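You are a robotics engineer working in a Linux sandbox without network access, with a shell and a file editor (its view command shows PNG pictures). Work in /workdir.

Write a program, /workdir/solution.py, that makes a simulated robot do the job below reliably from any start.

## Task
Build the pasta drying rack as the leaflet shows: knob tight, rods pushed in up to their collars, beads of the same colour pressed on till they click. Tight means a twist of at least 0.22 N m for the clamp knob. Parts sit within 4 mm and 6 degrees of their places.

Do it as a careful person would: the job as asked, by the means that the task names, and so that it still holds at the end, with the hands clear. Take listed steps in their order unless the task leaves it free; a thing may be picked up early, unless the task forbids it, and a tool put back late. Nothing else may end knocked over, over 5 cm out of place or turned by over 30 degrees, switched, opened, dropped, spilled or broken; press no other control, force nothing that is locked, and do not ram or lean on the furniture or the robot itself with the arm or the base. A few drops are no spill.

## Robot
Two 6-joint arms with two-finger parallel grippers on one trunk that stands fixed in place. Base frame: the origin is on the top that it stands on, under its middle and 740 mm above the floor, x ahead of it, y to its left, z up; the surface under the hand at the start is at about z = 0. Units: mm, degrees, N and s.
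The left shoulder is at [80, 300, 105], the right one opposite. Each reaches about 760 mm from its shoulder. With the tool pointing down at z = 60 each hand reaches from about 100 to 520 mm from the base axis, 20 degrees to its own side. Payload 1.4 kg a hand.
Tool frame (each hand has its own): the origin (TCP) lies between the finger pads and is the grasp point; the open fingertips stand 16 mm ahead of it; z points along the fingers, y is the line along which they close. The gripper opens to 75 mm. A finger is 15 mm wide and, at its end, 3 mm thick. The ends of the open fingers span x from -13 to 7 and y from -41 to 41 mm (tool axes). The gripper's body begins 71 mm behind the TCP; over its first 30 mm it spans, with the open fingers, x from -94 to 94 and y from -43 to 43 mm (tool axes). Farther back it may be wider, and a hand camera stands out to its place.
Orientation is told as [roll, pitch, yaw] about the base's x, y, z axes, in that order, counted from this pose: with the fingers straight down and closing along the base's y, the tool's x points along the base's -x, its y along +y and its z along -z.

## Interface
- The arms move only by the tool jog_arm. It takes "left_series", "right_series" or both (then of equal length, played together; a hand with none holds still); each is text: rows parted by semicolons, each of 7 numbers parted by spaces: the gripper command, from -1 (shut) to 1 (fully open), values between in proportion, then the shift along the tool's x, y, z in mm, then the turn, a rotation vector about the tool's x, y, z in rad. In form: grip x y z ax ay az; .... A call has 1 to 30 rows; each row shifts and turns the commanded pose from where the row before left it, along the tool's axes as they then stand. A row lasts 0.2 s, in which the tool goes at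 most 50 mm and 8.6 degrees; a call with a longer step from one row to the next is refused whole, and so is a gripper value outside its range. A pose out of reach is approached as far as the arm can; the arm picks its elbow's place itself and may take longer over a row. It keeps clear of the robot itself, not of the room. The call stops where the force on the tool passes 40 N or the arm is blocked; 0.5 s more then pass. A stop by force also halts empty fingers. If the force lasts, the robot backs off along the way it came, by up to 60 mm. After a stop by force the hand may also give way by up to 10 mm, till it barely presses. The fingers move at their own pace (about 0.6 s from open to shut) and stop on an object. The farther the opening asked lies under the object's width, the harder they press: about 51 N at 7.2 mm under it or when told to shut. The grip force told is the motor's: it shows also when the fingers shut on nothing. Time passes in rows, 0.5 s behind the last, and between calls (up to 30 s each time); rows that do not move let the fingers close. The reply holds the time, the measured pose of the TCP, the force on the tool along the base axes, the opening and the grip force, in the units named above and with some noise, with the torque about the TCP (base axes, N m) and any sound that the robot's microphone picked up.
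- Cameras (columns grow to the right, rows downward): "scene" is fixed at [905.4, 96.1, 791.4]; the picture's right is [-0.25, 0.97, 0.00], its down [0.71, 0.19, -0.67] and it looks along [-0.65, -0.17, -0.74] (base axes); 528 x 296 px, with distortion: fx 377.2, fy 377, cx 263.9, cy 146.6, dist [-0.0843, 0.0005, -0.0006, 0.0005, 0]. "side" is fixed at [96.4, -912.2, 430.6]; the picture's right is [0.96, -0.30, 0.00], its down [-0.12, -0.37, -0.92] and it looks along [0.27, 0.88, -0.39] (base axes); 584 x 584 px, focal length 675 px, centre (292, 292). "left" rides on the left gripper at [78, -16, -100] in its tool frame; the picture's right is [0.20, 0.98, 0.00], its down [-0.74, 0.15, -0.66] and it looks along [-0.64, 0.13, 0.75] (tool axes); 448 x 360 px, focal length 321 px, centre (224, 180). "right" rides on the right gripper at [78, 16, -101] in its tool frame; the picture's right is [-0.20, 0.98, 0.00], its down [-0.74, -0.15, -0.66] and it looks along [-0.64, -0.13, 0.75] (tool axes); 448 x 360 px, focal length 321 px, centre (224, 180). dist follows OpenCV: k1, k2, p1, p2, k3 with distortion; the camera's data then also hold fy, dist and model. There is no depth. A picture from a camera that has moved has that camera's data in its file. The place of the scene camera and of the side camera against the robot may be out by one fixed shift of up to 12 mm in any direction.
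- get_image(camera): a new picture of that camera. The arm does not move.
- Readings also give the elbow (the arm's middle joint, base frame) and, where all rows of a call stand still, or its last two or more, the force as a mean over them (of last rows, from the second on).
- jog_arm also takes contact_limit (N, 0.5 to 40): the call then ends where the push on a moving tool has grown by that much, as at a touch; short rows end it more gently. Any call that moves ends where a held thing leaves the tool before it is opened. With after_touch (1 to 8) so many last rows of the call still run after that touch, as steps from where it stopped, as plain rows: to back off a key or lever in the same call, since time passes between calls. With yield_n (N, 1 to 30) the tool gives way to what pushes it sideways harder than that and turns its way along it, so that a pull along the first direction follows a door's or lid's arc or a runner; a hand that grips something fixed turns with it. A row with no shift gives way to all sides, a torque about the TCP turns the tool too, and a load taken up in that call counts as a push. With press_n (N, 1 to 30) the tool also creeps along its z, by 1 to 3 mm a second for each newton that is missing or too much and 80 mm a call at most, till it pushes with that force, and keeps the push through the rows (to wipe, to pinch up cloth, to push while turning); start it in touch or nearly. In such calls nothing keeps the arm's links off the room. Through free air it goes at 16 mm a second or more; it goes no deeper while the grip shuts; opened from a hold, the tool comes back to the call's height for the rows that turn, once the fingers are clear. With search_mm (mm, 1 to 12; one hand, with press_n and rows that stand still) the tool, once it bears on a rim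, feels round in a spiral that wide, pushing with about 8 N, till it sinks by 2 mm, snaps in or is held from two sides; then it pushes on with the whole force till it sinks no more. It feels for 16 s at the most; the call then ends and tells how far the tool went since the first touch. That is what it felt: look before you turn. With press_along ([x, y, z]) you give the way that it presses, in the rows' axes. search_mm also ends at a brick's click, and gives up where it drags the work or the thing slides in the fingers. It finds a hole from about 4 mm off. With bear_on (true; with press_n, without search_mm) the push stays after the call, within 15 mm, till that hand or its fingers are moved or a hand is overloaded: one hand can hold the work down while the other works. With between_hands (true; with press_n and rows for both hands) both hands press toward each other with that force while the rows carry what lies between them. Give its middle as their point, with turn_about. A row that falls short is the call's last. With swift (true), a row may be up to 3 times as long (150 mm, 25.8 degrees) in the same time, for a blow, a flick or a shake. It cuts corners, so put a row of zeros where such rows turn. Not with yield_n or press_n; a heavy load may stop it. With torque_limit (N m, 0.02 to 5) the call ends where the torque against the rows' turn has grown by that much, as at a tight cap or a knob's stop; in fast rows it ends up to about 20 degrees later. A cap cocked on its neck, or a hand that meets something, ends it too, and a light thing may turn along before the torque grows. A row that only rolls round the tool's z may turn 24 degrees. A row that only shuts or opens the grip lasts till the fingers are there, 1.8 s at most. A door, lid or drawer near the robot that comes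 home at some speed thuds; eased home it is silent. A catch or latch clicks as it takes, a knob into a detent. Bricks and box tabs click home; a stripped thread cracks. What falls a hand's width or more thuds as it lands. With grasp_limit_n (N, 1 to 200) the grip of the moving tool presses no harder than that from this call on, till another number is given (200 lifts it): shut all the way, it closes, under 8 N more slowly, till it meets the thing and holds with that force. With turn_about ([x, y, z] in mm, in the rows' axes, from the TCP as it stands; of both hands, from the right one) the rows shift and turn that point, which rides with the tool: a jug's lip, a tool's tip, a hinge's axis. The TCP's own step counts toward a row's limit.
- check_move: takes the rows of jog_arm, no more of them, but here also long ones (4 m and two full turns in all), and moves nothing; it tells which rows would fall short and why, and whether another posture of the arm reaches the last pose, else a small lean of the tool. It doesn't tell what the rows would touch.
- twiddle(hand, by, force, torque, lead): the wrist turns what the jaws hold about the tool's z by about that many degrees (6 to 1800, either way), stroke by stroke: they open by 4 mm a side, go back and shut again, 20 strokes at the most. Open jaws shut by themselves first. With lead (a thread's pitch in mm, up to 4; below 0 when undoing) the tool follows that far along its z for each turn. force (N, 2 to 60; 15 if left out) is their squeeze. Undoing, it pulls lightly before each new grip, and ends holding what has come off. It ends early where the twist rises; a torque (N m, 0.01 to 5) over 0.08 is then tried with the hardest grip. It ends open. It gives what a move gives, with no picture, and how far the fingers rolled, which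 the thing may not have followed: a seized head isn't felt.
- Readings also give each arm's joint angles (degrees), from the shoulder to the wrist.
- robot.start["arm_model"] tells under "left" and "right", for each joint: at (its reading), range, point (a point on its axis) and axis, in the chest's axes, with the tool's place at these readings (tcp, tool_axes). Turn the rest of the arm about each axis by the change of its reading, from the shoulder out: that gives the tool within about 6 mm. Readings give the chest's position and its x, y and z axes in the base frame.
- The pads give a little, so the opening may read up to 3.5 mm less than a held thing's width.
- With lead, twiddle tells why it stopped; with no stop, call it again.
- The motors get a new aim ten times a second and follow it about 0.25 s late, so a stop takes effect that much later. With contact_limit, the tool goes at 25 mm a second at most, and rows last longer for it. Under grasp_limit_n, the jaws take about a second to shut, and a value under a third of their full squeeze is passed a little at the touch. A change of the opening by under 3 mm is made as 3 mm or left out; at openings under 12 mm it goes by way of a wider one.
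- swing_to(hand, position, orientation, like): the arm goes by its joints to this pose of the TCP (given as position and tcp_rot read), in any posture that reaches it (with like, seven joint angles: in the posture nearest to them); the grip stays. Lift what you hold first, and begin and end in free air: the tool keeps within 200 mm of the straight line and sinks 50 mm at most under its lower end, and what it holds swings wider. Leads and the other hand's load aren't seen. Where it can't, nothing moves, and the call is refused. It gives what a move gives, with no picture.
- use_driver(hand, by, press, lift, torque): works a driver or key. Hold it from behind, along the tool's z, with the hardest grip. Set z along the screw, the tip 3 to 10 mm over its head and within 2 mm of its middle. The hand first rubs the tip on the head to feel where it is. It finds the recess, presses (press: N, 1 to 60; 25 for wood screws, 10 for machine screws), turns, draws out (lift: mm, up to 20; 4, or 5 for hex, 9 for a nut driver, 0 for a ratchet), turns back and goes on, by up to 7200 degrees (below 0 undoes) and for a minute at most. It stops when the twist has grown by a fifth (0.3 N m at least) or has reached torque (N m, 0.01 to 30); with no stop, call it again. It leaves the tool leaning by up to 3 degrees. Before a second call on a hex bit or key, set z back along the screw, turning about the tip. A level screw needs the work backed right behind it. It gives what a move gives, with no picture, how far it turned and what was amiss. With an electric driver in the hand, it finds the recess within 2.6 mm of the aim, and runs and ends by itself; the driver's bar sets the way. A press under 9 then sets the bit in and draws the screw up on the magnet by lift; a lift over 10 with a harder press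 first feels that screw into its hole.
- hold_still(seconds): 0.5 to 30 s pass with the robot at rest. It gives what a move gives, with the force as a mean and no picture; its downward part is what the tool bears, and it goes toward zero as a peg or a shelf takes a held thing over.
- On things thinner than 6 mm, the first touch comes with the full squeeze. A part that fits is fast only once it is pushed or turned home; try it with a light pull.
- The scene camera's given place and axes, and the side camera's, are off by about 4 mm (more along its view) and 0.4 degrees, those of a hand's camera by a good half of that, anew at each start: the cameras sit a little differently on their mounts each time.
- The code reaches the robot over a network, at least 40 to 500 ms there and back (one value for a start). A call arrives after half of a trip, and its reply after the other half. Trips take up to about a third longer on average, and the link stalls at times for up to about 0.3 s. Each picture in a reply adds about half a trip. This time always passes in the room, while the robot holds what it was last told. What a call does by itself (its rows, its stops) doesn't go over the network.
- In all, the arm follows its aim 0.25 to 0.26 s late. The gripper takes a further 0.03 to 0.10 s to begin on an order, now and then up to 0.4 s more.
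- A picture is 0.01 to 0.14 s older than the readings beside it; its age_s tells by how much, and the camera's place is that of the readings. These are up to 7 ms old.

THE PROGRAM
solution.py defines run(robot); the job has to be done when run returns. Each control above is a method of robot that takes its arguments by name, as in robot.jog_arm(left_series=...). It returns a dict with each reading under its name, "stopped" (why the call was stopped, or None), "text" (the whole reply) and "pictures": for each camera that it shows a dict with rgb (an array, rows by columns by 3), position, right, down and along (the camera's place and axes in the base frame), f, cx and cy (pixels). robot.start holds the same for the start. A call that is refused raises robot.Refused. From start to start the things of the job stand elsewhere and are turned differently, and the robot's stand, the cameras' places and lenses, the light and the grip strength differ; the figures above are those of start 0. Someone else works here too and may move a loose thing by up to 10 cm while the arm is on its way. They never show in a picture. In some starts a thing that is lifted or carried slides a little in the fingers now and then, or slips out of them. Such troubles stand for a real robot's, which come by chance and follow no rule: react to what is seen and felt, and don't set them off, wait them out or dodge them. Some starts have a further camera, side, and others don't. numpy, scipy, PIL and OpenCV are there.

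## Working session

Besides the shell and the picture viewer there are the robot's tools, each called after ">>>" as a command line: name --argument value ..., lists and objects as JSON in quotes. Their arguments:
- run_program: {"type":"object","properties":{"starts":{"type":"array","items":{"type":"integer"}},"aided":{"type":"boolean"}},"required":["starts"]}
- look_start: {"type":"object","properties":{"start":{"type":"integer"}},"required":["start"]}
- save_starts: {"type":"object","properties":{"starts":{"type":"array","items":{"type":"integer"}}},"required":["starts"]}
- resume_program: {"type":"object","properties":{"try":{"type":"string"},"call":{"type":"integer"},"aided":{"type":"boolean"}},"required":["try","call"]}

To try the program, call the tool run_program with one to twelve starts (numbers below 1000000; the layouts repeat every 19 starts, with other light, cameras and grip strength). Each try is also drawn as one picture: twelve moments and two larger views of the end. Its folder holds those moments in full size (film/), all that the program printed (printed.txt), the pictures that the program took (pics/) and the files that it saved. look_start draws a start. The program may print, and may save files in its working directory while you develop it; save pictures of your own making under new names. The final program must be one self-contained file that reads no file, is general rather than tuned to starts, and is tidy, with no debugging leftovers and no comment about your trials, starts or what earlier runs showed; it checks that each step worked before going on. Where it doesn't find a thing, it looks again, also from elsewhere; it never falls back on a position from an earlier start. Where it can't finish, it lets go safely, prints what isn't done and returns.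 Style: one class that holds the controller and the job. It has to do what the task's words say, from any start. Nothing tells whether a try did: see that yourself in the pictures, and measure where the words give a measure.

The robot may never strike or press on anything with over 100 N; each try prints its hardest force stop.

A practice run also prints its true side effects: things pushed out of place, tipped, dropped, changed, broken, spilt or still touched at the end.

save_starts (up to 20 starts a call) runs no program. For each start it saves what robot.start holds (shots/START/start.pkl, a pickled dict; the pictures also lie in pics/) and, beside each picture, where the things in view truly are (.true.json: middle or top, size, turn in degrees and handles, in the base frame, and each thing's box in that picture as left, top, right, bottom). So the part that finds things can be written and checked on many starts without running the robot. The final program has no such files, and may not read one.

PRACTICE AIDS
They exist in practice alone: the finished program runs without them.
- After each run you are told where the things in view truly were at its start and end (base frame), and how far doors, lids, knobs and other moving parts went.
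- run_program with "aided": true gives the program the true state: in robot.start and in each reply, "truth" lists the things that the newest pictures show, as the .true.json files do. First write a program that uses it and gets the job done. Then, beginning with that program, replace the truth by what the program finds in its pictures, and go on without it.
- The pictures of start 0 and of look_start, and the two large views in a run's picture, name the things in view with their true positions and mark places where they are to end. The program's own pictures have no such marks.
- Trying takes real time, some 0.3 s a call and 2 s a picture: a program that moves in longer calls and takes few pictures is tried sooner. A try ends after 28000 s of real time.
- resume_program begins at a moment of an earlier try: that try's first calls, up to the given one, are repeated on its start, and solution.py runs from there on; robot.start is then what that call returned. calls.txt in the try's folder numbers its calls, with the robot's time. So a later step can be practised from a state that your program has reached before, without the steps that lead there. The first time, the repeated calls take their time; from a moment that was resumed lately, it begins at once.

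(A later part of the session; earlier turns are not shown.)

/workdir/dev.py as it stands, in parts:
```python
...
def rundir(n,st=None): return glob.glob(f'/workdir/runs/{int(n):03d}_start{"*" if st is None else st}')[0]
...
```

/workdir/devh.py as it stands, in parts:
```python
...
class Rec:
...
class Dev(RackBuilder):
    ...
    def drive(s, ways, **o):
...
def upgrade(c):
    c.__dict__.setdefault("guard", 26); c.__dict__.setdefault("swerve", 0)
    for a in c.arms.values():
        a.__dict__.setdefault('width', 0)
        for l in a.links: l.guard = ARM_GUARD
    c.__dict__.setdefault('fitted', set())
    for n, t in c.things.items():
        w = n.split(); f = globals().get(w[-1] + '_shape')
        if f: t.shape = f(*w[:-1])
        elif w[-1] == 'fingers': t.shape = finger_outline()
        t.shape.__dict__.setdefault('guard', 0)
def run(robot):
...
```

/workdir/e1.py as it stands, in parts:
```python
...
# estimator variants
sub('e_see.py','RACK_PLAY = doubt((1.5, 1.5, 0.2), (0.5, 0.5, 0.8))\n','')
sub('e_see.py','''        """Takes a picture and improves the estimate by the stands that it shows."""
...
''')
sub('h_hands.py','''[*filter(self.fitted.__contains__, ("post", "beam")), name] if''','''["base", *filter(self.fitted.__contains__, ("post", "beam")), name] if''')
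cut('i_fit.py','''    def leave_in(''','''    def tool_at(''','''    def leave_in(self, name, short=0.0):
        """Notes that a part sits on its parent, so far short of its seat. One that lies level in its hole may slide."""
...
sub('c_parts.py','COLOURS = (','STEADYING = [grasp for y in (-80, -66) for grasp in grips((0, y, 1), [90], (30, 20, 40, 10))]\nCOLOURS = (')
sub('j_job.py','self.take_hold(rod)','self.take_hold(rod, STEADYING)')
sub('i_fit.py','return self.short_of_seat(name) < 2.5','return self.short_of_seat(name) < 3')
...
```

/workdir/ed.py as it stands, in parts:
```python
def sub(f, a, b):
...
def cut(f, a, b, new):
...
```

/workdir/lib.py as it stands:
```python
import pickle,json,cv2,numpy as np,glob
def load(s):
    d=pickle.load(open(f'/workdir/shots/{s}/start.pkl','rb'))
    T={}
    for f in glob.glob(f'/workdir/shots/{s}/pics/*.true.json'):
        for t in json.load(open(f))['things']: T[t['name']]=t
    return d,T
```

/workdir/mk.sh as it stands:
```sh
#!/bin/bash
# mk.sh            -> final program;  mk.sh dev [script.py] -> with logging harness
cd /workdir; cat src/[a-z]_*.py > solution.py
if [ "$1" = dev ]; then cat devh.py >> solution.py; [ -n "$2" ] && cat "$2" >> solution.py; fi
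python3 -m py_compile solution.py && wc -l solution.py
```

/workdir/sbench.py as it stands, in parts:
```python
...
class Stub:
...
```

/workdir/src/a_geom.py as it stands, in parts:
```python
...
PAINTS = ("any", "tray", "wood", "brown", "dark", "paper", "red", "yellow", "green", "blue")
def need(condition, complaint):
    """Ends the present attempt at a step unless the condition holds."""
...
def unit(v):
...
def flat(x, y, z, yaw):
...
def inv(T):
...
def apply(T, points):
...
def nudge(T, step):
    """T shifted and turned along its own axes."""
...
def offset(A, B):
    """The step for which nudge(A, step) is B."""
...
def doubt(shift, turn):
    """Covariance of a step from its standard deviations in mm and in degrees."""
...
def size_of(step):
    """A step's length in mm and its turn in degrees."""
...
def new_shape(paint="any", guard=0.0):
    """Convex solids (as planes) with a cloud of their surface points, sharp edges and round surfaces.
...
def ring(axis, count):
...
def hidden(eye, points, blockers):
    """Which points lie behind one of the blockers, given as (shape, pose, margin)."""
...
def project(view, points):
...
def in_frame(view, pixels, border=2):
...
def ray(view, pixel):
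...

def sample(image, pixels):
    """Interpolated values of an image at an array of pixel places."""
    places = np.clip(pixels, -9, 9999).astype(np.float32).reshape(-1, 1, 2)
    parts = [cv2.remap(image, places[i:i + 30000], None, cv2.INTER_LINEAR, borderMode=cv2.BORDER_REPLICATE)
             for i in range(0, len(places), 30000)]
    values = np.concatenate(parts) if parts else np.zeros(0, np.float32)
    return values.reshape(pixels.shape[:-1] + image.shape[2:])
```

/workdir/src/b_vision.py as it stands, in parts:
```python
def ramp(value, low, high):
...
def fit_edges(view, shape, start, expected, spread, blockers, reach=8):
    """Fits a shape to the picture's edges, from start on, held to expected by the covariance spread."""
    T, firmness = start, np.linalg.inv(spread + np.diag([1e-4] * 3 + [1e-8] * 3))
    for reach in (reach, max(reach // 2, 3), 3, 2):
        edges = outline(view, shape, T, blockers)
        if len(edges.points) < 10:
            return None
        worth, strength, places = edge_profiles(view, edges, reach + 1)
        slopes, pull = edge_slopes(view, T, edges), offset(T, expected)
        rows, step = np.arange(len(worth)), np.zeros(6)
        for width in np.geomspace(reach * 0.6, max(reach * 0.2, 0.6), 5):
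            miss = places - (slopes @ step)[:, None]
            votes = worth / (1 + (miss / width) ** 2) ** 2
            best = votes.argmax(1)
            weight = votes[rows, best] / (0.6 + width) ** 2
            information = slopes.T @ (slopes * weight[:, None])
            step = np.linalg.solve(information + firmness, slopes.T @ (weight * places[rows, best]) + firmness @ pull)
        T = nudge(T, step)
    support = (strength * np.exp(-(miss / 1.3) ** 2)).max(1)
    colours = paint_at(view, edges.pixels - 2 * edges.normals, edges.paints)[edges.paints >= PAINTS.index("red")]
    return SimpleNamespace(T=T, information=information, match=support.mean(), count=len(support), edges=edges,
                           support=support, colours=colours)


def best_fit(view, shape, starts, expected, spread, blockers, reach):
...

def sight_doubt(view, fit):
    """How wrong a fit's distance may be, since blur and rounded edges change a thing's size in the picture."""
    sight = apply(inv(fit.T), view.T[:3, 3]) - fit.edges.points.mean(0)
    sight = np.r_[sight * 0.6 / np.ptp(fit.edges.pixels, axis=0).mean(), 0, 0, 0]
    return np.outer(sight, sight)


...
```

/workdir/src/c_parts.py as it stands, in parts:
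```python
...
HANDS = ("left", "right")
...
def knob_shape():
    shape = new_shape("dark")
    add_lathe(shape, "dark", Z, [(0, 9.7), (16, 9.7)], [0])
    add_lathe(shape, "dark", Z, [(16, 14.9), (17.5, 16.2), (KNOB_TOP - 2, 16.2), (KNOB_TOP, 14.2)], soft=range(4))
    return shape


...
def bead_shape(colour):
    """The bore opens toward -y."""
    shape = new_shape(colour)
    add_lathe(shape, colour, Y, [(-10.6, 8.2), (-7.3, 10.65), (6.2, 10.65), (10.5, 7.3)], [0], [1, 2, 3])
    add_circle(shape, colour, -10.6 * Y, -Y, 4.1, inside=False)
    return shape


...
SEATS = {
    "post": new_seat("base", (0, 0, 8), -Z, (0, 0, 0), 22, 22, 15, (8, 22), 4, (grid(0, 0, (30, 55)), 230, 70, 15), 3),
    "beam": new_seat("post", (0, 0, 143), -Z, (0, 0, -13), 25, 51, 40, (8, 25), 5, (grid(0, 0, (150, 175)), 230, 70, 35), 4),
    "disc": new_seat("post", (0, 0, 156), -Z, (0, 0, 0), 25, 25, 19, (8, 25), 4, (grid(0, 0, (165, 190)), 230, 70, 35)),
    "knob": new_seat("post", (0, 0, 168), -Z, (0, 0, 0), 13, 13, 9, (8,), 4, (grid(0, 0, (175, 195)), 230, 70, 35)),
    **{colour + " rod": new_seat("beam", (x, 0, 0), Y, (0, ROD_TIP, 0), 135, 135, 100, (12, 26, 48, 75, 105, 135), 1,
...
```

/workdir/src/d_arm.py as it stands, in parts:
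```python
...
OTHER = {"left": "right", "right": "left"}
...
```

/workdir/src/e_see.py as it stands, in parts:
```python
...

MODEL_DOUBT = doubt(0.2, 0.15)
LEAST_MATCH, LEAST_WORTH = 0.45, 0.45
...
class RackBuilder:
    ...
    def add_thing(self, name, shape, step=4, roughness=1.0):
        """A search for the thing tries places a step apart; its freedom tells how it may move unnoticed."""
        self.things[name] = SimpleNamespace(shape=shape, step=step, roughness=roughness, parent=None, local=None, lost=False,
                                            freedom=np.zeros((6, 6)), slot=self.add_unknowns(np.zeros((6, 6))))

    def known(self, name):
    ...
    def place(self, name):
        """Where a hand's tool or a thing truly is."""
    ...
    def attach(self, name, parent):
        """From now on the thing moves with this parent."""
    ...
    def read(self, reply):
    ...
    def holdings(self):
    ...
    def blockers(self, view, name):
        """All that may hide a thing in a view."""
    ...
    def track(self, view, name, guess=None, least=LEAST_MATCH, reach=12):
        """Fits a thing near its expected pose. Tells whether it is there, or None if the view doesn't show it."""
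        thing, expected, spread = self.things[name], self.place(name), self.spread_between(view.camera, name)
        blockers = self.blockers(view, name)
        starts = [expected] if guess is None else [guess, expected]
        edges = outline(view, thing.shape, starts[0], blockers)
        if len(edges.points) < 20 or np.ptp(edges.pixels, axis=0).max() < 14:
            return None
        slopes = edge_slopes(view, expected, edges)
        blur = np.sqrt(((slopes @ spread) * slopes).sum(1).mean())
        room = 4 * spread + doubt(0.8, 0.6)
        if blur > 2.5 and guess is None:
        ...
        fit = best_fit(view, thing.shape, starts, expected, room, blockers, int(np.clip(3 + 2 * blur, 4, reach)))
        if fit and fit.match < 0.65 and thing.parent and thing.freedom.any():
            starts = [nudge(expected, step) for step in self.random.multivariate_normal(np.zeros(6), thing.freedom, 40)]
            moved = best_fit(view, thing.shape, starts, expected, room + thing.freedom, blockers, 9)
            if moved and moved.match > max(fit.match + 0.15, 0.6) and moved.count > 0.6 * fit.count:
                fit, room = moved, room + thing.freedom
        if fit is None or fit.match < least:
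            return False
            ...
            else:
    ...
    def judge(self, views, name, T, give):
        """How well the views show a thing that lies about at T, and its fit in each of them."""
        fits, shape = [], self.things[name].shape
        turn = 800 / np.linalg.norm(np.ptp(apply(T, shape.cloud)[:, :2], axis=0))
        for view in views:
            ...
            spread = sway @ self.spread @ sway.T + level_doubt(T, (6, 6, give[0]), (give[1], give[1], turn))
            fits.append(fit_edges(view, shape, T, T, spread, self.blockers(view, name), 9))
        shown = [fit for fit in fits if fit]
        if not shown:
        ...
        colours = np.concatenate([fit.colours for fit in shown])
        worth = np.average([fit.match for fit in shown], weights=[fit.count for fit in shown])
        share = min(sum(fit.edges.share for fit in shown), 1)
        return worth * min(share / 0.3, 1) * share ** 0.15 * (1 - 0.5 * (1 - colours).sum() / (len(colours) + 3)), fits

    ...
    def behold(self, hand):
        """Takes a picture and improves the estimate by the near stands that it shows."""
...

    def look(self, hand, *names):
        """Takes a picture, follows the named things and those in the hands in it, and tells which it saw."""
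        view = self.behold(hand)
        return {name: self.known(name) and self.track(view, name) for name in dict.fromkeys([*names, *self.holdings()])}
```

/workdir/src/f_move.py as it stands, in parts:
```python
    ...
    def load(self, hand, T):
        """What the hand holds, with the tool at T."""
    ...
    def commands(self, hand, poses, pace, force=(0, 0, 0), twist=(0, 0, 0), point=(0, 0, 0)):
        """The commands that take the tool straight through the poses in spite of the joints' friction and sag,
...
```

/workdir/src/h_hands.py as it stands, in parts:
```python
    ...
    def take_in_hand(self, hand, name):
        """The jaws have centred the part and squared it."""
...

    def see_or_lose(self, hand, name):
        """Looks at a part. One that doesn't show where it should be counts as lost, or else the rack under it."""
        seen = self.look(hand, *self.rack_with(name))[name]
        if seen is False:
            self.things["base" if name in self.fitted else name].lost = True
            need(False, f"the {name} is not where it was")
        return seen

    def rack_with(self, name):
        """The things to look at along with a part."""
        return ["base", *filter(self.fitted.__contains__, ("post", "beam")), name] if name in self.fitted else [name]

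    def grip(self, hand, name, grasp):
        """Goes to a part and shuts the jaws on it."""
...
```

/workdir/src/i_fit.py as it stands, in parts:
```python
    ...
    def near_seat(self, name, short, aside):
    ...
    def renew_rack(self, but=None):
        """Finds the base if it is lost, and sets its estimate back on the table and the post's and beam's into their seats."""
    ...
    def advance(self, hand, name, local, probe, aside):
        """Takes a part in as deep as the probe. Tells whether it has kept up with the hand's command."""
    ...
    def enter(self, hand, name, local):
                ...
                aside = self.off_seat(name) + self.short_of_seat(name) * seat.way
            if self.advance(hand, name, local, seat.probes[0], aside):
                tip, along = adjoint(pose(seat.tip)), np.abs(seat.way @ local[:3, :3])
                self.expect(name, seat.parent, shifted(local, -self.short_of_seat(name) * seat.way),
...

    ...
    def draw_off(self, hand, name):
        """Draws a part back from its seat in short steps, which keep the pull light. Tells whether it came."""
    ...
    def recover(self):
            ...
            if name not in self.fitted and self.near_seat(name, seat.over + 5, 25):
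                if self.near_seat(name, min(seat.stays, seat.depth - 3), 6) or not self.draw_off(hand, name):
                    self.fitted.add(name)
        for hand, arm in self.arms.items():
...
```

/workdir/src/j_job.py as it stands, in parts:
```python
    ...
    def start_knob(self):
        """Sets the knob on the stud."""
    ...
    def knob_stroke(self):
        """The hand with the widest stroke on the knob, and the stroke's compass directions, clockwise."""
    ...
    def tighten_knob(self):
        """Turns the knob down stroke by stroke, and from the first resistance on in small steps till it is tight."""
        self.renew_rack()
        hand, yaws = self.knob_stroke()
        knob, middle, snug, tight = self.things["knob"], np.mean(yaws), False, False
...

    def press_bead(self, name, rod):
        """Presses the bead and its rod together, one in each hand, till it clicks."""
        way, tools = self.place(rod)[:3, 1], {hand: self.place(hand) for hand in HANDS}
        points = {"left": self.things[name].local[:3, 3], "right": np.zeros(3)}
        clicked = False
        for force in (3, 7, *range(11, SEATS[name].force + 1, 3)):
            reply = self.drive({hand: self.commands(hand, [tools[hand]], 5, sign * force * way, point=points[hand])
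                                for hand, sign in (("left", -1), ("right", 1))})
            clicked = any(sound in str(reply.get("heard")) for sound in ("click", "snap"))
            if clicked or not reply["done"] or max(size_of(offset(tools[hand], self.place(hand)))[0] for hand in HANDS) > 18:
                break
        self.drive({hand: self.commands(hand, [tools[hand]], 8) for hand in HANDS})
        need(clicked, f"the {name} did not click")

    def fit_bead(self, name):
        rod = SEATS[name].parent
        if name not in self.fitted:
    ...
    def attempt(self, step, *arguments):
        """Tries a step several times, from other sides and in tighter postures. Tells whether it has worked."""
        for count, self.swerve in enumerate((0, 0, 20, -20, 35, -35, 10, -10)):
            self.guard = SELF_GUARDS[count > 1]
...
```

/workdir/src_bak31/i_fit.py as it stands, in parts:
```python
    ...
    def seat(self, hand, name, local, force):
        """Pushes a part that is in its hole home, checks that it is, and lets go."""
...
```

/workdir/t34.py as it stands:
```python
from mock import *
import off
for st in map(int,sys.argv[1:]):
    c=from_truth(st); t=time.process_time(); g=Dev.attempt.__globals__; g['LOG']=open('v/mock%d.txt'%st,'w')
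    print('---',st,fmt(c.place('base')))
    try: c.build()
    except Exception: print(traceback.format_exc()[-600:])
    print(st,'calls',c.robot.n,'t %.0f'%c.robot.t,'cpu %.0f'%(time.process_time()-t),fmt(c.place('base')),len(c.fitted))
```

View /workdir/v/a.png

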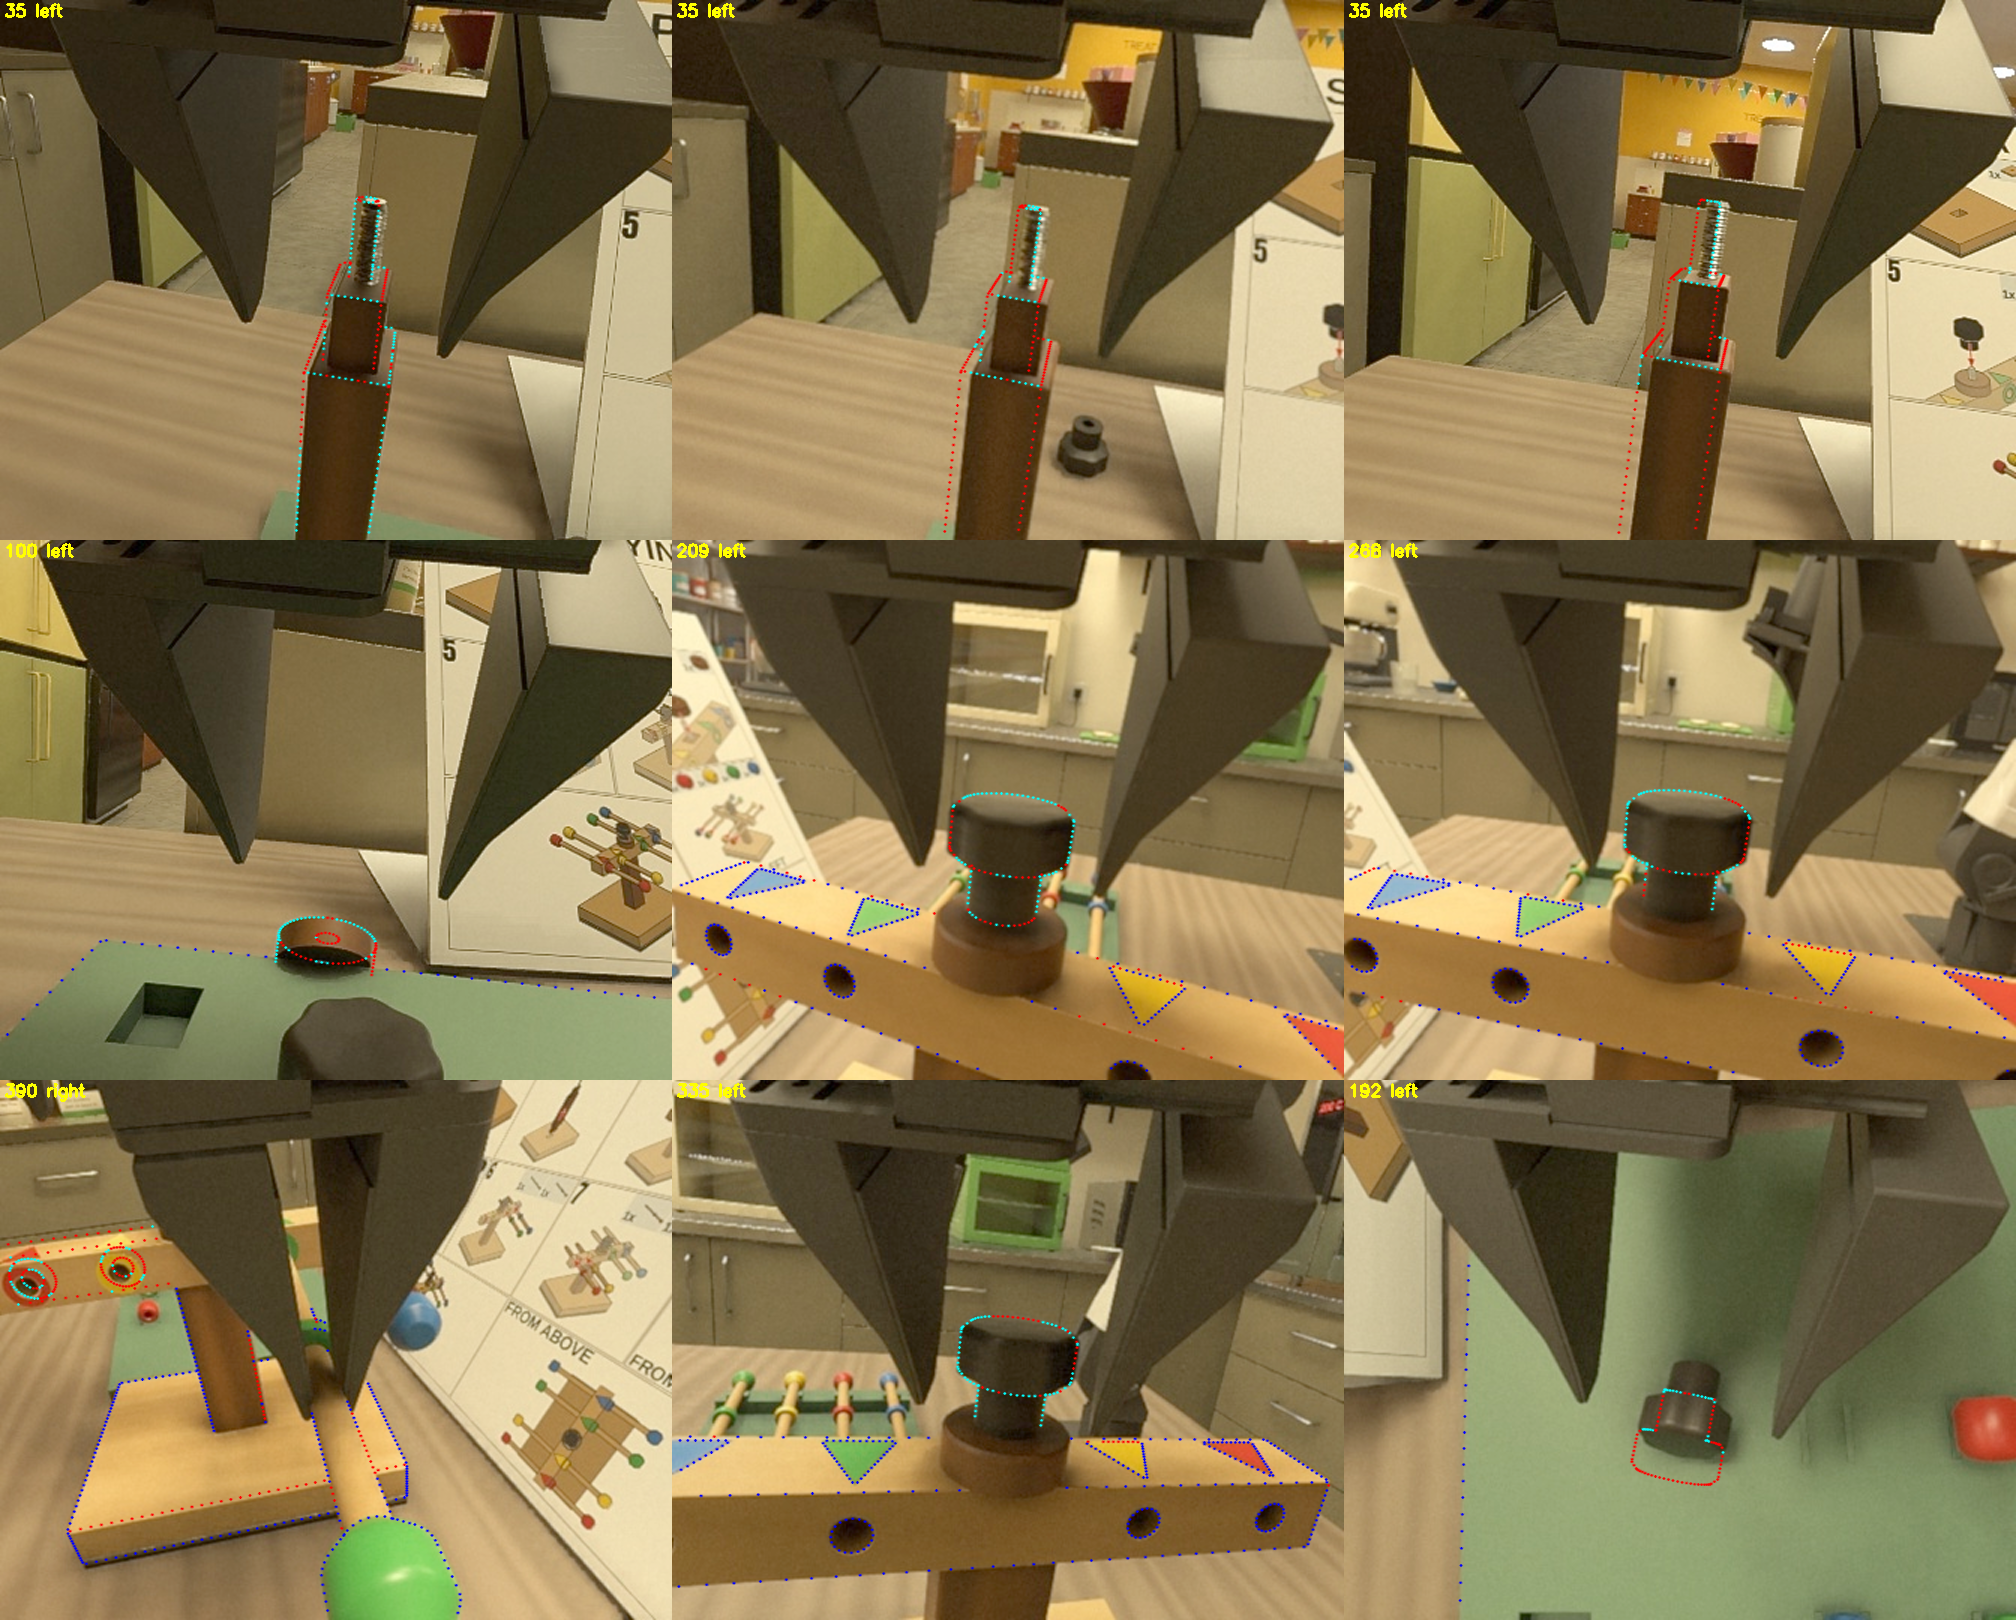

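```bash
cd /workdir && sed -n 149,170p src/a_geom.py && sed -n 309,331p src/a_geom.py && grep -n "ray(\|on_level\|COLLAR_FACE" src/*.py devh.py t34.py mock*.py | head -20; cat ed.py
```

```text
def new_shape(paint="any", guard=0.0):
    """Convex solids (as planes) with a cloud of their surface points, sharp edges and round surfaces.

    Two shapes that both have a guard must stay that much farther apart."""
    return SimpleNamespace(solids=[], cloud=np.zeros((0, 3)), centre=np.zeros(3), radius=0.0, guard=guard,
                           paint=PAINTS.index(paint), edges=np.zeros((0, 18)), rounds=np.zeros((0, 10)))


def add_solid(shape, corners, spacing=5.0):
    hull = ConvexHull(corners)
    shape.solids.append(np.unique(hull.equations.round(4), axis=0))
    points = [hull.points[hull.vertices]]
    for face, corner in product(range(len(hull.simplices)), range(3)):
        if hull.equations[face, :3] @ hull.equations[hull.neighbors[face, corner], :3] < 0.9999:
            a, b = hull.points[np.delete(hull.simplices[face], corner)]
            points.append(np.linspace(a, b, int(np.linalg.norm(b - a) / spacing) + 2))
    points = np.vstack(points)
    shape.cloud = np.vstack([shape.cloud, points[np.unique(points // (0.7 * spacing), axis=0, return_index=True)[1]]])
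    shape.low, shape.high = shape.cloud.min(0), shape.cloud.max(0)
    shape.centre, shape.radius = (shape.low + shape.high) / 2, np.linalg.norm(shape.high - shape.low) / 2


def project(view, points):
    local = apply(inv(view.T), points)
    depth = np.maximum(local[..., 2:], 1e-3)
    return local[..., :2] / depth * view.f + view.centre


def in_frame(view, pixels, border=2):
    height, width = view.rgb.shape[:2]
    return ((pixels >= border) & (pixels <= (width - 1 - border, height - 1 - border))).all(-1)


def ray(view, pixel):
    pixel = np.asarray(pixel, float)
    local = np.concatenate([(pixel - view.centre) / view.f, np.ones(pixel.shape[:-1] + (1,))], axis=-1)
    return unit(local @ view.T[:3, :3].T)


def on_level(view, pixel, z):
    """Where the sight line of a pixel meets the level z."""
    sight = ray(view, pixel)
    return view.T[:3, 3] + sight * (z - view.T[2, 3]) / np.minimum(sight[..., 2:], -1e-3)


src/a_geom.py:28:    v = np.asarray(v, float)
src/a_geom.py:34:    return cv2.Rodrigues(np.asarray(vector, float))[0]
src/a_geom.py:44:    skew = np.array([R[2, 1] - R[1, 2], R[0, 2] - R[2, 0], R[1, 0] - R[0, 1]])
src/a_geom.py:82:    return np.asarray(points, float) @ T[:3, :3].T + T[:3, 3]
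src/a_geom.py:120:    return np.array([np.linalg.norm(step[:3]), np.degrees(np.linalg.norm(step[3:]))])
src/a_geom.py:180:    a, b = np.asarray(a, float), np.asarray(b, float)
src/a_geom.py:189:    corners = np.asarray(corners, float)
src/a_geom.py:197:    ends = np.array([low, high], float)
src/a_geom.py:224:    profile = np.asarray(profile, float)
src/a_geom.py:255:    facing = np.array([(sight * E[:, 6:9]).sum(1), (sight * E[:, 9:12]).sum(1)])
src/a_geom.py:320:def ray(view, pixel):
src/a_geom.py:321:    pixel = np.asarray(pixel, float)
src/a_geom.py:326:def on_level(view, pixel, z):
src/a_geom.py:328:    sight = ray(view, pixel)
src/b_vision.py:33:    rgb, centre = np.asarray(picture["rgb"]), np.array([picture["cx"], picture["cy"]]) - 0.5
src/b_vision.py:35:        lens = np.array([[picture["f"], 0, centre[0]], [0, picture["f"], centre[1]], [0, 0, 1]])
src/b_vision.py:36:        rgb = cv2.undistort(rgb, lens, np.asarray(picture["dist"], float))
src/b_vision.py:37:    axes = Rotation.from_matrix(np.array([picture["right"], picture["down"], picture["along"]]).T).as_matrix()
src/b_vision.py:53:    return dict(shots[0][0], rgb=np.take_along_axis(np.array([shot[0]["rgb"] for shot in shots]), choice, 0)[0])
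src/c_parts.py:10:BEAM_HALF = np.array([108.0, 15.0, 13.0])
def sub(f, a, b):
    s=open('/workdir/src/'+f).read(); assert s.count(a)==1,(f,a,s.count(a))
    open('/workdir/src/'+f,'w').write(s.replace(a,b))
def cut(f, a, b, new):
    s=open('/workdir/src/'+f).read(); i=s.index(a); j=s.index(b,i) if b else len(s)
    open('/workdir/src/'+f,'w').write(s[:i]+new+s[j:])
```

```bash
cd /workdir && cat > p37.py <<'E'
from ed import *
cut('a_geom.py','def ray(view','def sample(','')
sub('a_geom.py','''def new_shape(paint="any", guard=0.0):
    """Convex solids (as planes) with a cloud of their surface points, sharp edges and round surfaces.

    Two shapes that both have a guard must stay that much farther apart."""
    return SimpleNamespace(solids=[], cloud=np.zeros((0, 3)), centre=np.zeros(3), radius=0.0, guard=guard,
                           paint=PAINTS.index(paint), edges=np.zeros((0, 18)), rounds=np.zeros((0, 10)))
''','''def new_shape(paint="any", guard=0.0, leeway=0.3, bored=False):
    """Convex solids (as planes) with a cloud of their surface points, sharp edges and round surfaces.

    Two shapes that both have a guard must stay that much farther apart. The true edges may be off by the leeway.
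    A bored shape has a blind bore at its -y end."""
    return SimpleNamespace(solids=[], cloud=np.zeros((0, 3)), centre=np.zeros(3), radius=0.0, guard=guard, leeway=leeway,
                           bored=bored, paint=PAINTS.index(paint), edges=np.zeros((0, 18)), rounds=np.zeros((0, 10)))
''')
sub('c_parts.py','shape = new_shape("dark")','shape = new_shape("dark", leeway=0.9)')
sub('c_parts.py','''    """The bore opens toward -y."""
    shape = new_shape(colour)
''','''    shape = new_shape(colour, bored=True)
''')
sub('b_vision.py','''    support = (strength * np.exp(-(miss / 1.3) ** 2)).max(1)
''','''    leeway = max(shape.leeway * view.f / np.linalg.norm(apply(T, shape.centre) - view.T[:3, 3]), 1.3)
    support = (strength * np.exp(-(miss / leeway) ** 2)).max(1)
''')
sub('b_vision.py','''def sight_doubt(view, fit):''','''def bore_vote(view, shape, T, blockers):
    """Up to 1 where a view shows a shape's dark bore to be at the end at which T has it, down to -1 where at the other."""
    facing = unit(apply(inv(T), view.T[:3, 3]))[1]
    rings = np.array([2 * ring(Y, 12), 6.3 * ring(Y, 12)])
    points = apply(T, np.array([rings + (np.sign(facing) * shape.high[1] + slip) * Y for slip in np.linspace(-1.2, 1.2, 5)]))
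    pixels = project(view, points)
    if not shape.bored or not in_frame(view, pixels).all() or hidden(view.T[:3, 3], points[2, 1], blockers).any():
        return 0
    bright = sample(view.smooth, pixels).max(-1) + 10
    dark = np.log(np.percentile(bright[:, 1], 20, axis=1) / bright[:, 0].mean(1)).max()
    return -np.sign(facing) * ramp(abs(facing), 0.2, 0.5) * np.clip((dark - 0.2 * abs(facing)) / 0.15, -1, 1)


def sight_doubt(view, fit):''')
sub('e_see.py','''        if fit and fit.match < 0.65 and thing.parent and thing.freedom.any():
            starts = [nudge(expected, step) for step in self.random.multivariate_normal(np.zeros(6), thing.freedom, 40)]
            moved = best_fit(view, thing.shape, starts, expected, room + thing.freedom, blockers, 9)
            if moved and moved.match > max(fit.match + 0.15, 0.6) and moved.count > 0.6 * fit.count:
                fit, room = moved, room + thing.freedom
''','''        if fit and fit.match < 0.65 and name in SEATS:
            wider = STRAY + thing.freedom * bool(thing.parent)
            starts = [nudge(expected, step) for step in self.random.multivariate_normal(np.zeros(6), wider, 40)]
            moved = best_fit(view, thing.shape, starts, expected, room + wider, blockers, 9)
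            if moved and moved.match > max(fit.match + 0.15, 0.6) and moved.count > 0.6 * fit.count:
                fit, room = moved, room + wider
''')
sub('e_see.py','MODEL_DOUBT = doubt(0.2, 0.15)','MODEL_DOUBT, STRAY = doubt(0.2, 0.15), doubt(2, 0.5)')
sub('e_see.py','''        fits, shape = [], self.things[name].shape
''','''        fits, shape, votes = [], self.things[name].shape, 0
''')
sub('e_see.py','''            fits.append(fit_edges(view, shape, T, T, spread, self.blockers(view, name), 9))
''','''            blockers = self.blockers(view, name)
            fits.append(fit_edges(view, shape, T, T, spread, blockers, 9))
            votes += bore_vote(view, shape, fits[-1].T, blockers) if fits[-1] else 0
''')
sub('e_see.py','''        worth = np.average([fit.match for fit in shown], weights=[fit.count for fit in shown])
''','''        worth = np.average([fit.match for fit in shown], weights=[fit.count for fit in shown]) + 0.2 * np.clip(votes, -1, 0)
''')
cut('e_see.py','    def look(self, hand, *names):',None,'''    def look(self, hand, *names):
        """Takes a picture, follows the named things and those in the hands in it, and tells which it saw."""
        view = self.behold(hand)
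        seen = {name: self.known(name) and self.track(view, name) for name in dict.fromkeys([*names, *self.holdings()])}
        for name in set(filter(seen.get, seen)) - self.fitted:
            if bore_vote(view, self.things[name].shape, self.place(name), self.blockers(view, name)) < -0.8:
                self.turn_about(name)
        return seen

    def turn_about(self, name):
        """A part has its bore at the other end than was thought."""
        thing = self.things[name]
        thing.local, thing.lost = thing.local @ flat(0, 0, 0, 180), True
        if name in self.holdings():
            self.take_in_hand(self.holdings()[name], name)
        need(False, f"the {name} is the other way round")
''')
sub('e_see.py','''parent=None, local=None, lost=False,
                                            freedom''','''parent=None, local=None, lost=False,
                                            misses=0, freedom''')
cut('h_hands.py','    def see_or_lose(','    def rack_with(','''    def see_or_lose(self, hand, name):
        """Looks at a part. One that doesn't show where it should counts as lost, or else at first the rack under it."""
        thing, seen = self.things[name], self.look(hand, *self.rack_with(name))[name]
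        thing.misses = thing.misses + 1 if seen is False else 0
        if thing.misses > 2 and name in self.fitted and name not in (SEATS[part].parent for part in self.fitted):
            self.fitted.remove(name)
            self.attach(name, None)
        if seen is False:
            self.things["base" if name in self.fitted else name].lost = True
            need(False, f"the {name} is not where it was")
        return seen

''')
sub('i_fit.py','''            if self.advance(hand, name, local, seat.probes[0], aside):
''','''            if self.advance(hand, name, local, seat.probes[0], aside) and self.near_seat(name, seat.depth, 7):
''')
sub('i_fit.py','''or not self.draw_off(hand, name):
''','''or not self.draw_off(hand, name) and seat.stays > 0:
''')
cut('j_job.py','    def press_bead(','    def fit_bead(','''    def press_bead(self, name, rod):
        """Presses the bead and its rod together, one in each hand, till it clicks; without a click it must bear a light pull."""
        way, tools = self.place(rod)[:3, 1], {hand: self.place(hand) for hand in HANDS}
        points = {"left": self.things[name].local[:3, 3], "right": np.zeros(3)}
        for force in (3, 7, *range(11, SEATS[name].force + 1, 3), -4):
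            reply = self.drive({hand: self.commands(hand, [tools[hand]], 5, sign * force * way, point=points[hand])
                                for hand, sign in (("left", -1), ("right", 1))})
            if re.search("click|snap", str(reply.get("heard"))) or force < 0 and self.near_seat(name, 2, 3):
                self.fitted.add(name)
            strayed = max(size_of(offset(tools[hand], self.place(hand)))[0] for hand in HANDS) > 18
            if name in self.fitted or strayed or not reply["done"]:
                break
        self.drive({hand: self.commands(hand, [tools[hand] if force > 0 else self.place(hand)], 8) for hand in HANDS})
        need(name in self.fitted, f"the {name} did not click")

''')
sub('j_job.py','''        self.renew_rack()
        hand, yaws = self.knob_stroke()''','''        self.start_knob()
        self.renew_rack()
        hand, yaws = self.knob_stroke()''')
sub('j_job.py','enumerate((0, 0, 20, -20, 35, -35, 10, -10))','enumerate((0, 0, 20, -20, 35, -35, 10, -10, 0, 25))')
E
python3 p37.py && sed -i "s/t.shape.__dict__.setdefault('guard', 0)/t.shape.__dict__.setdefault('guard', 0); t.shape.__dict__.setdefault('leeway', .3); t.shape.__dict__.setdefault('bored', False); t.__dict__.setdefault('misses', 0)/" devh.py && grep -n "on_level\|ray(" *.py | grep -v "array(\|^solution" | cut -c1-100 | head
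```

```text
p37.py:2:cut('a_geom.py','def ray(view','def sample(','')
t51.py:4:def tray(n,a,r,top):
```

```bash
cd /workdir && python3 - <<'E'
from ed import *
sub('e_see.py',"for name in set(filter(seen.get, seen)) - self.fitted:","for name in set(filter(seen.get, seen)) - self.fitted - {self.arms[OTHER[hand]].held}:")
E
cat sbf.py; (P=0 N=2 python3 sbench.py run > sb0.txt 2>&1 & P=1 N=2 python3 sbench.py run > sb1.txt 2>&1; wait); cat sb0.txt sb1.txt | python3 sbf.py
```

```text
import sys,re
for l in sys.stdin:
    p=l.split(' | '); o=[p[0]]
    for q in p[1:]:
        m=re.search(r'\[(.*)\] (.*)',q)
        if not m or max(abs(int(x)) for x in m[1].split())>4 or (abs(float(m[2]))>4 and 'rod' not in q and 'bead' not in q): o.append(q.strip())
    print(' | '.join(o))
Still running in the background as job /tmp/bash_jobs.1000/2a96426b0ea4 (pid 11546).
```

```bash
cd /workdir && cat sb0.txt sb1.txt | python3 sbf.py | cut -c1-200; cat sb0.txt sb1.txt | python3 -c "
import sys,re
for l in sys.stdin: print(l.split()[0], re.findall(r'(?:rod|bead) \[[^\]]*\] (\S+)',l))"; grep -n "def tpose" -A8 dev.py; python3 -c "
import json,glob
f=sorted(glob.glob('/workdir/shots/*/pics/*scene.true.json'))[0]
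d=json.load(open(f)); d=d['things'] if isinstance(d,dict) else d
for t in d:
    if 'bead' in t['name'] or 'rod' in t['name']: print(t)"
```

```text
030_start5  56s base [0 0 0] 0
031_start29  56s base [0 0 0] -1
031_start47  54s base [-1  1  0] -0 | knob MISSING
033_start28  54s base [-1  0  0] -0 | knob MISSING
033_start41  55s base [0 1 0] -1
035_start25  59s base [ 3 -2  0] 0 | leaflet [ 6 -3  0] 1
035_start30  62s base [-1 -2  0] 0
035_start39  60s base [3 1 0] 0 | leaflet [5 2 0] -0
035_start60  53s base [0 1 0] -1
036_start78  56s base [-3 -2  0] 0
036_start83  55s base [0 0 0] 0
036_start85  53s base [-1  0  0] -0 | knob MISSING
036_start92  57s base [0 3 0] -0
031_start20  51s base [1 1 0] -0
031_start38  57s base [ 0 -1  0] -0
033_start24  52s base [0 1 0] 0
033_start33  51s base [-3  2  0] 0 | disc [-16   3   0] -0
035_start21  57s base [ 0 -1  0] 1
035_start26  55s base [ 0 -1  0] -0
035_start35  58s base [-1  1  0] -0
035_start57  57s base [-1 -1  0] -0 | leaflet [ 2 -5  0] 0
036_start76  53s base [ 1 -1  0] 0 | leaflet [ 4 -9  0] 0
036_start79  47s base [0 1 0] -0
036_start84  58s base [-2 -1  0] -0 | tray [-6  0  0] -0
036_start90  58s base [0 0 0] 1 | disc [-12   0   0] -0
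030_start5 ['-0', '-0', '-0', '-0', '-2', '1', '3', '3']
031_start29 ['-0', '-0', '-0', '-1', '-0', '-0', '2', '3']
031_start47 ['0', '0', '0', '0', '0', '10', '3', '3']
033_start28 ['0', '0', '0', '0', '1', '0', '2', '3']
033_start41 ['0', '0', '0', '0', '-5', '2', '2', '2']
035_start25 ['-1', '-1', '-1', '-1', '0', '8', '2', '3']
035_start30 ['1', '1', '1', '1', '-2', '1', '3', '3']
035_start39 ['0', '0', '-0', '0', '-2', '10', '-2', '4']
035_start60 ['0', '0', '0', '0', '-2', '1', '4', '3']
036_start78 ['0', '0', '0', '0', '-2', '2', '4', '3']
036_start83 ['1', '1', '1', '1', '-4', '1', '2', '2']
036_start85 ['1', '1', '0', '1', '-2', '2', '4', '2']
036_start92 ['-0', '-0', '-0', '-0', '16', '0', '2', '2']
031_start20 ['-0', '-0', '-0', '-0', '-2', '1', '3', '3']
031_start38 ['0', '0', '0', '0', '-4', '-1', '2', '3']
033_start24 ['0', '-0', '-0', '-0', '0', '1', '3', '3']
033_start33 ['0', '1', '1', '0', '-1', '12', '3', '2']
035_start21 ['0', '0', '0', '0', '-2', '0', '4', '2']
035_start26 ['1', '1', '1', '1', '-0', '0', '2', '3']
035_start35 ['-0', '-0', '-0', '-0', '-1', '2', '4', '2']
035_start57 ['0', '0', '0', '0', '-3', '1', '2', '2']
036_start76 ['1', '1', '0', '1', '2', '-0', '3', '3']
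036_start79 ['0', '0', '0', '0', '-3', '2', '2', '0']
036_start84 ['1', '1', '1', '1', '1', '1', '4', '1']
036_start90 ['1', '1', '1', '1', '-3', '0', '3', '3']
10:def tpose(t,z=None,dy=0):
11-    c=t['centre']; return flat(c[0],c[1],c[2] if z is None else z,t['yaw']+dy)
12-def draw(view,items,scale=2,crop=None,gamma=0.7,flip=True):
13-    im=(255*(view.rgb[:,:,::-1]/255.)**gamma).astype(np.uint8)
14-    im=cv2.resize(im,None,fx=scale,fy=scale,interpolation=cv2.INTER_CUBIC)
15-    for it in items:
16-        if isinstance(it[0],np.ndarray): px,col=it
17-        else:
18-            sh,T,col=it
{'name': 'red drying rod', 'centre': [355.0, -346.0, 29.0], 'size': [22.0, 22.0, 240.0], 'yaw': 5.0, 'tilt': 90, 'foot_top_z': [16.0, 42.0], 'box': [175, 163, 205, 169]}
{'name': 'yellow drying rod', 'centre': [405.0, -342.0, 29.0], 'size': [22.0, 22.0, 240.0], 'yaw': 5.0, 'tilt': 90, 'foot_top_z': [16.0, 42.0], 'box': [112, 167, 200, 185]}
{'name': 'green drying rod', 'centre': [455.0, -337.0, 29.0], 'size': [22.0, 22.0, 240.0], 'yaw': 5.0, 'tilt': 90, 'foot_top_z': [16.0, 42.0], 'box': [103, 182, 194, 200]}
{'name': 'blue drying rod', 'centre': [305.0, -351.0, 29.0], 'size': [22.0, 22.0, 240.0], 'yaw': 5.0, 'tilt': 90, 'foot_top_z': [16.0, 42.0], 'box': [163, 147, 210, 155]}
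{'name': 'red end bead', 'centre': [310.0, 205.0, 26.0], 'size': [20.0, 20.0, 22.0], 'yaw': 160.0, 'tilt': 90, 'foot_top_z': [16.0, 36.0], 'box': [366, 187, 376, 197]}
{'name': 'yellow end bead', 'centre': [365.0, 205.0, 26.0], 'size': [20.0, 20.0, 22.0], 'yaw': 160.0, 'tilt': 90, 'foot_top_z': [16.0, 36.0], 'box': [364, 205, 375, 215]}
{'name': 'green end bead', 'centre': [310.0, 280.0, 26.0], 'size': [20.0, 20.0, 22.0], 'yaw': 160.0, 'tilt': 90, 'foot_top_z': [16.0, 36.0], 'box': [396, 193, 407, 203]}
{'name': 'blue end bead', 'centre': [365.0, 280.0, 26.0], 'size': [20.0, 20.0, 22.0], 'yaw': 160.0, 'tilt': 90, 'foot_top_z': [16.0, 36.0], 'box': [396, 211, 406, 221]}
{'name': 'rod holder', 'centre': [379.0, -344.0, 15.0], 'size': [280.0, 200.0, 30.0], 'yaw': -85.0, 'tilt': 0, 'foot_top_z': [0.0, 30.0], 'box': [96, 147, 220, 214]}
```

```bash
cd /workdir && cat > t43.py <<'E'
# t43.py run start ckpt upto names... : replays readings+pictures from a checkpoint, looking at the names
from sbench import *
import off
d=rundir(sys.argv[1],sys.argv[2]); L=pickle.load(open(d+'/log.pkl','rb'))
n0,dd=pickle.load(open(d+'/ck_%s.pkl'%sys.argv[3],'rb')); c=Dev.__new__(Dev); c.__dict__.update(dd); upgrade(c); st=Stub(L['start']); c.robot=Rec(st,n0); c.marks={}
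for n,kk,kw,r in L['calls'][n0:int(sys.argv[4])]:
    if kk=='jog_arm': c.read(r); c.robot.n+=1
    elif kw['camera']!='scene':
        for p in r['pictures'].values():
            if 'jpg' in p: p['rgb']=cv2.imdecode(p['jpg'],1)
        st.next=r; t=time.time()
        try: c.look(kw['camera'],*sys.argv[5:])
        except RuntimeError as e: print(e)
        print('%.1fs'%(time.time()-t))
E
for s in 76 85 90; do python3 t43.py 36 $s fit_post 35 post; done; python3 t43.py 36 83 tighten_knob 210 base post beam knob; python3 t43.py 36 92 fit_bead_yellow_bead 572 "yellow bead"
```

```text
#35 t0 PIC left
    post         True m0.77 n206 d[ 1.2 -1.7 -1.3] [ 0.3 -0.  -0.4] -> [475.8 280.6   3.8] y-0.6 t0.0
1.5s
#35 t0 PIC left
    post         True m0.73 n200 d[-0.9 -3.4 -1.3] [ 0.1  0.2 -0.7] -> [415.6 280.9   3.8] y-2.4 t0.0
1.4s
#35 t0 PIC left
    post         True m0.73 n193 d[-1.2  4.2 -1.1] [0.1 0.1 0.1] -> [459.6 228.1   3.7] y173.6 t0.0
1.5s
#143 t0 PIC left
    beam         True m0.78 n125 d[ 0.1  0.2 -0.2] [-0.3  0.   0.2] -> [367.8  19.  151. ] y-5.4 t0.2
    knob         True m0.67 n106 d[-0.1 -0.3 -0. ] [ 0.1 -0.1 -0. ] -> [367.6  18.9 183. ] y-4.6 t0.0
0.2s
#168 t0 PIC left
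    beam         True m0.75 n270 d[-0.  -0.5 -0.9] [-0.1  0.3 -1.3] -> [367.8  19.  151. ] y-5.4 t0.2
    knob         True m0.61 n108 d[ 0.1  0.3 -2. ] [-0.3 -0.1  0. ] -> [367.8  18.9 182.4] y-4.6 t0.1
1.2s
#190 t0 PIC left
    beam         True m0.75 n250 d[-0.4 -0.5 -0.8] [ 0.   0.1 -1.1] -> [368.   18.9 150.9] y-5.6 t0.2
    knob         False m0.56 n106 d[ 0.2  1.1 -1.7] [-0.2  0.2  0. ] -> [367.9  18.8 182.3] y-4.7 t0.1
0.6s
#209 t0 PIC left
    beam         True m0.74 n258 d[ 0.2 -0.3 -0.8] [ 0.   0.1 -1.2] -> [368.1  18.9 150.8] y-5.8 t0.2
    knob         False m0.54 n107 d[ 0.2  1.3 -3.3] [-0.2 -0.1  0. ] -> [368.1  18.7 182.3] y-4.7 t0.0
0.6s
#570 t0 PIC left
    yellow bead  True m0.63 n96 d[-0.2 -1.6  2. ] [0.  0.  0.4] -> [247.3 159.   26. ] y177.3 t0.0
!!! FAIL the yellow bead is the other way round
the yellow bead is the other way round
1.1s
#572 t0 PIC left
0.1s
```

```bash
cd /workdir && (python3 t34.py 0 3 8 > m0.txt 2>&1 & python3 t34.py 9 14 16 > m1.txt 2>&1; wait); tail -n 8 m0.txt m1.txt | cut -c1-200; ./mk.sh dev && cp -r src src_bak37
```

```text
==> m0.txt <==
--- 3 [222.   3.   0.] y-1.0 t0.0
Trouble: no hand can move the green bead
Trouble: no hand can move the green bead
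Trouble: no hand can move the red bead
Trouble: no hand can move the red bead
3 calls 413 t 752 cpu 111 [249.8  11.2   0. ] y3.6 t0.0 12
--- 8 [304. -96.   0.] y2.0 t0.0
8 calls 391 t 728 cpu 61 [304.1 -95.9  -0. ] y1.8 t0.0 12

==> m1.txt <==
--- 9 [246. -32.   0.] y-173.0 t0.0
9 calls 412 t 769 cpu 80 [272.8 -10.8   0. ] y-3.8 t0.0 12
--- 14 [ 371. -100.    0.] y-6.0 t0.0
Trouble: there is no way to lay the green rod down
14 calls 429 t 778 cpu 302 [ 370.5 -100.     0. ] y-6.1 t0.0 12
--- 16 [222. -88.   0.] y4.0 t0.0
16 calls 380 t 698 cpu 68 [293.  -71.1  -0. ] y-10.5 t0.0 12
2371 solution.py
```

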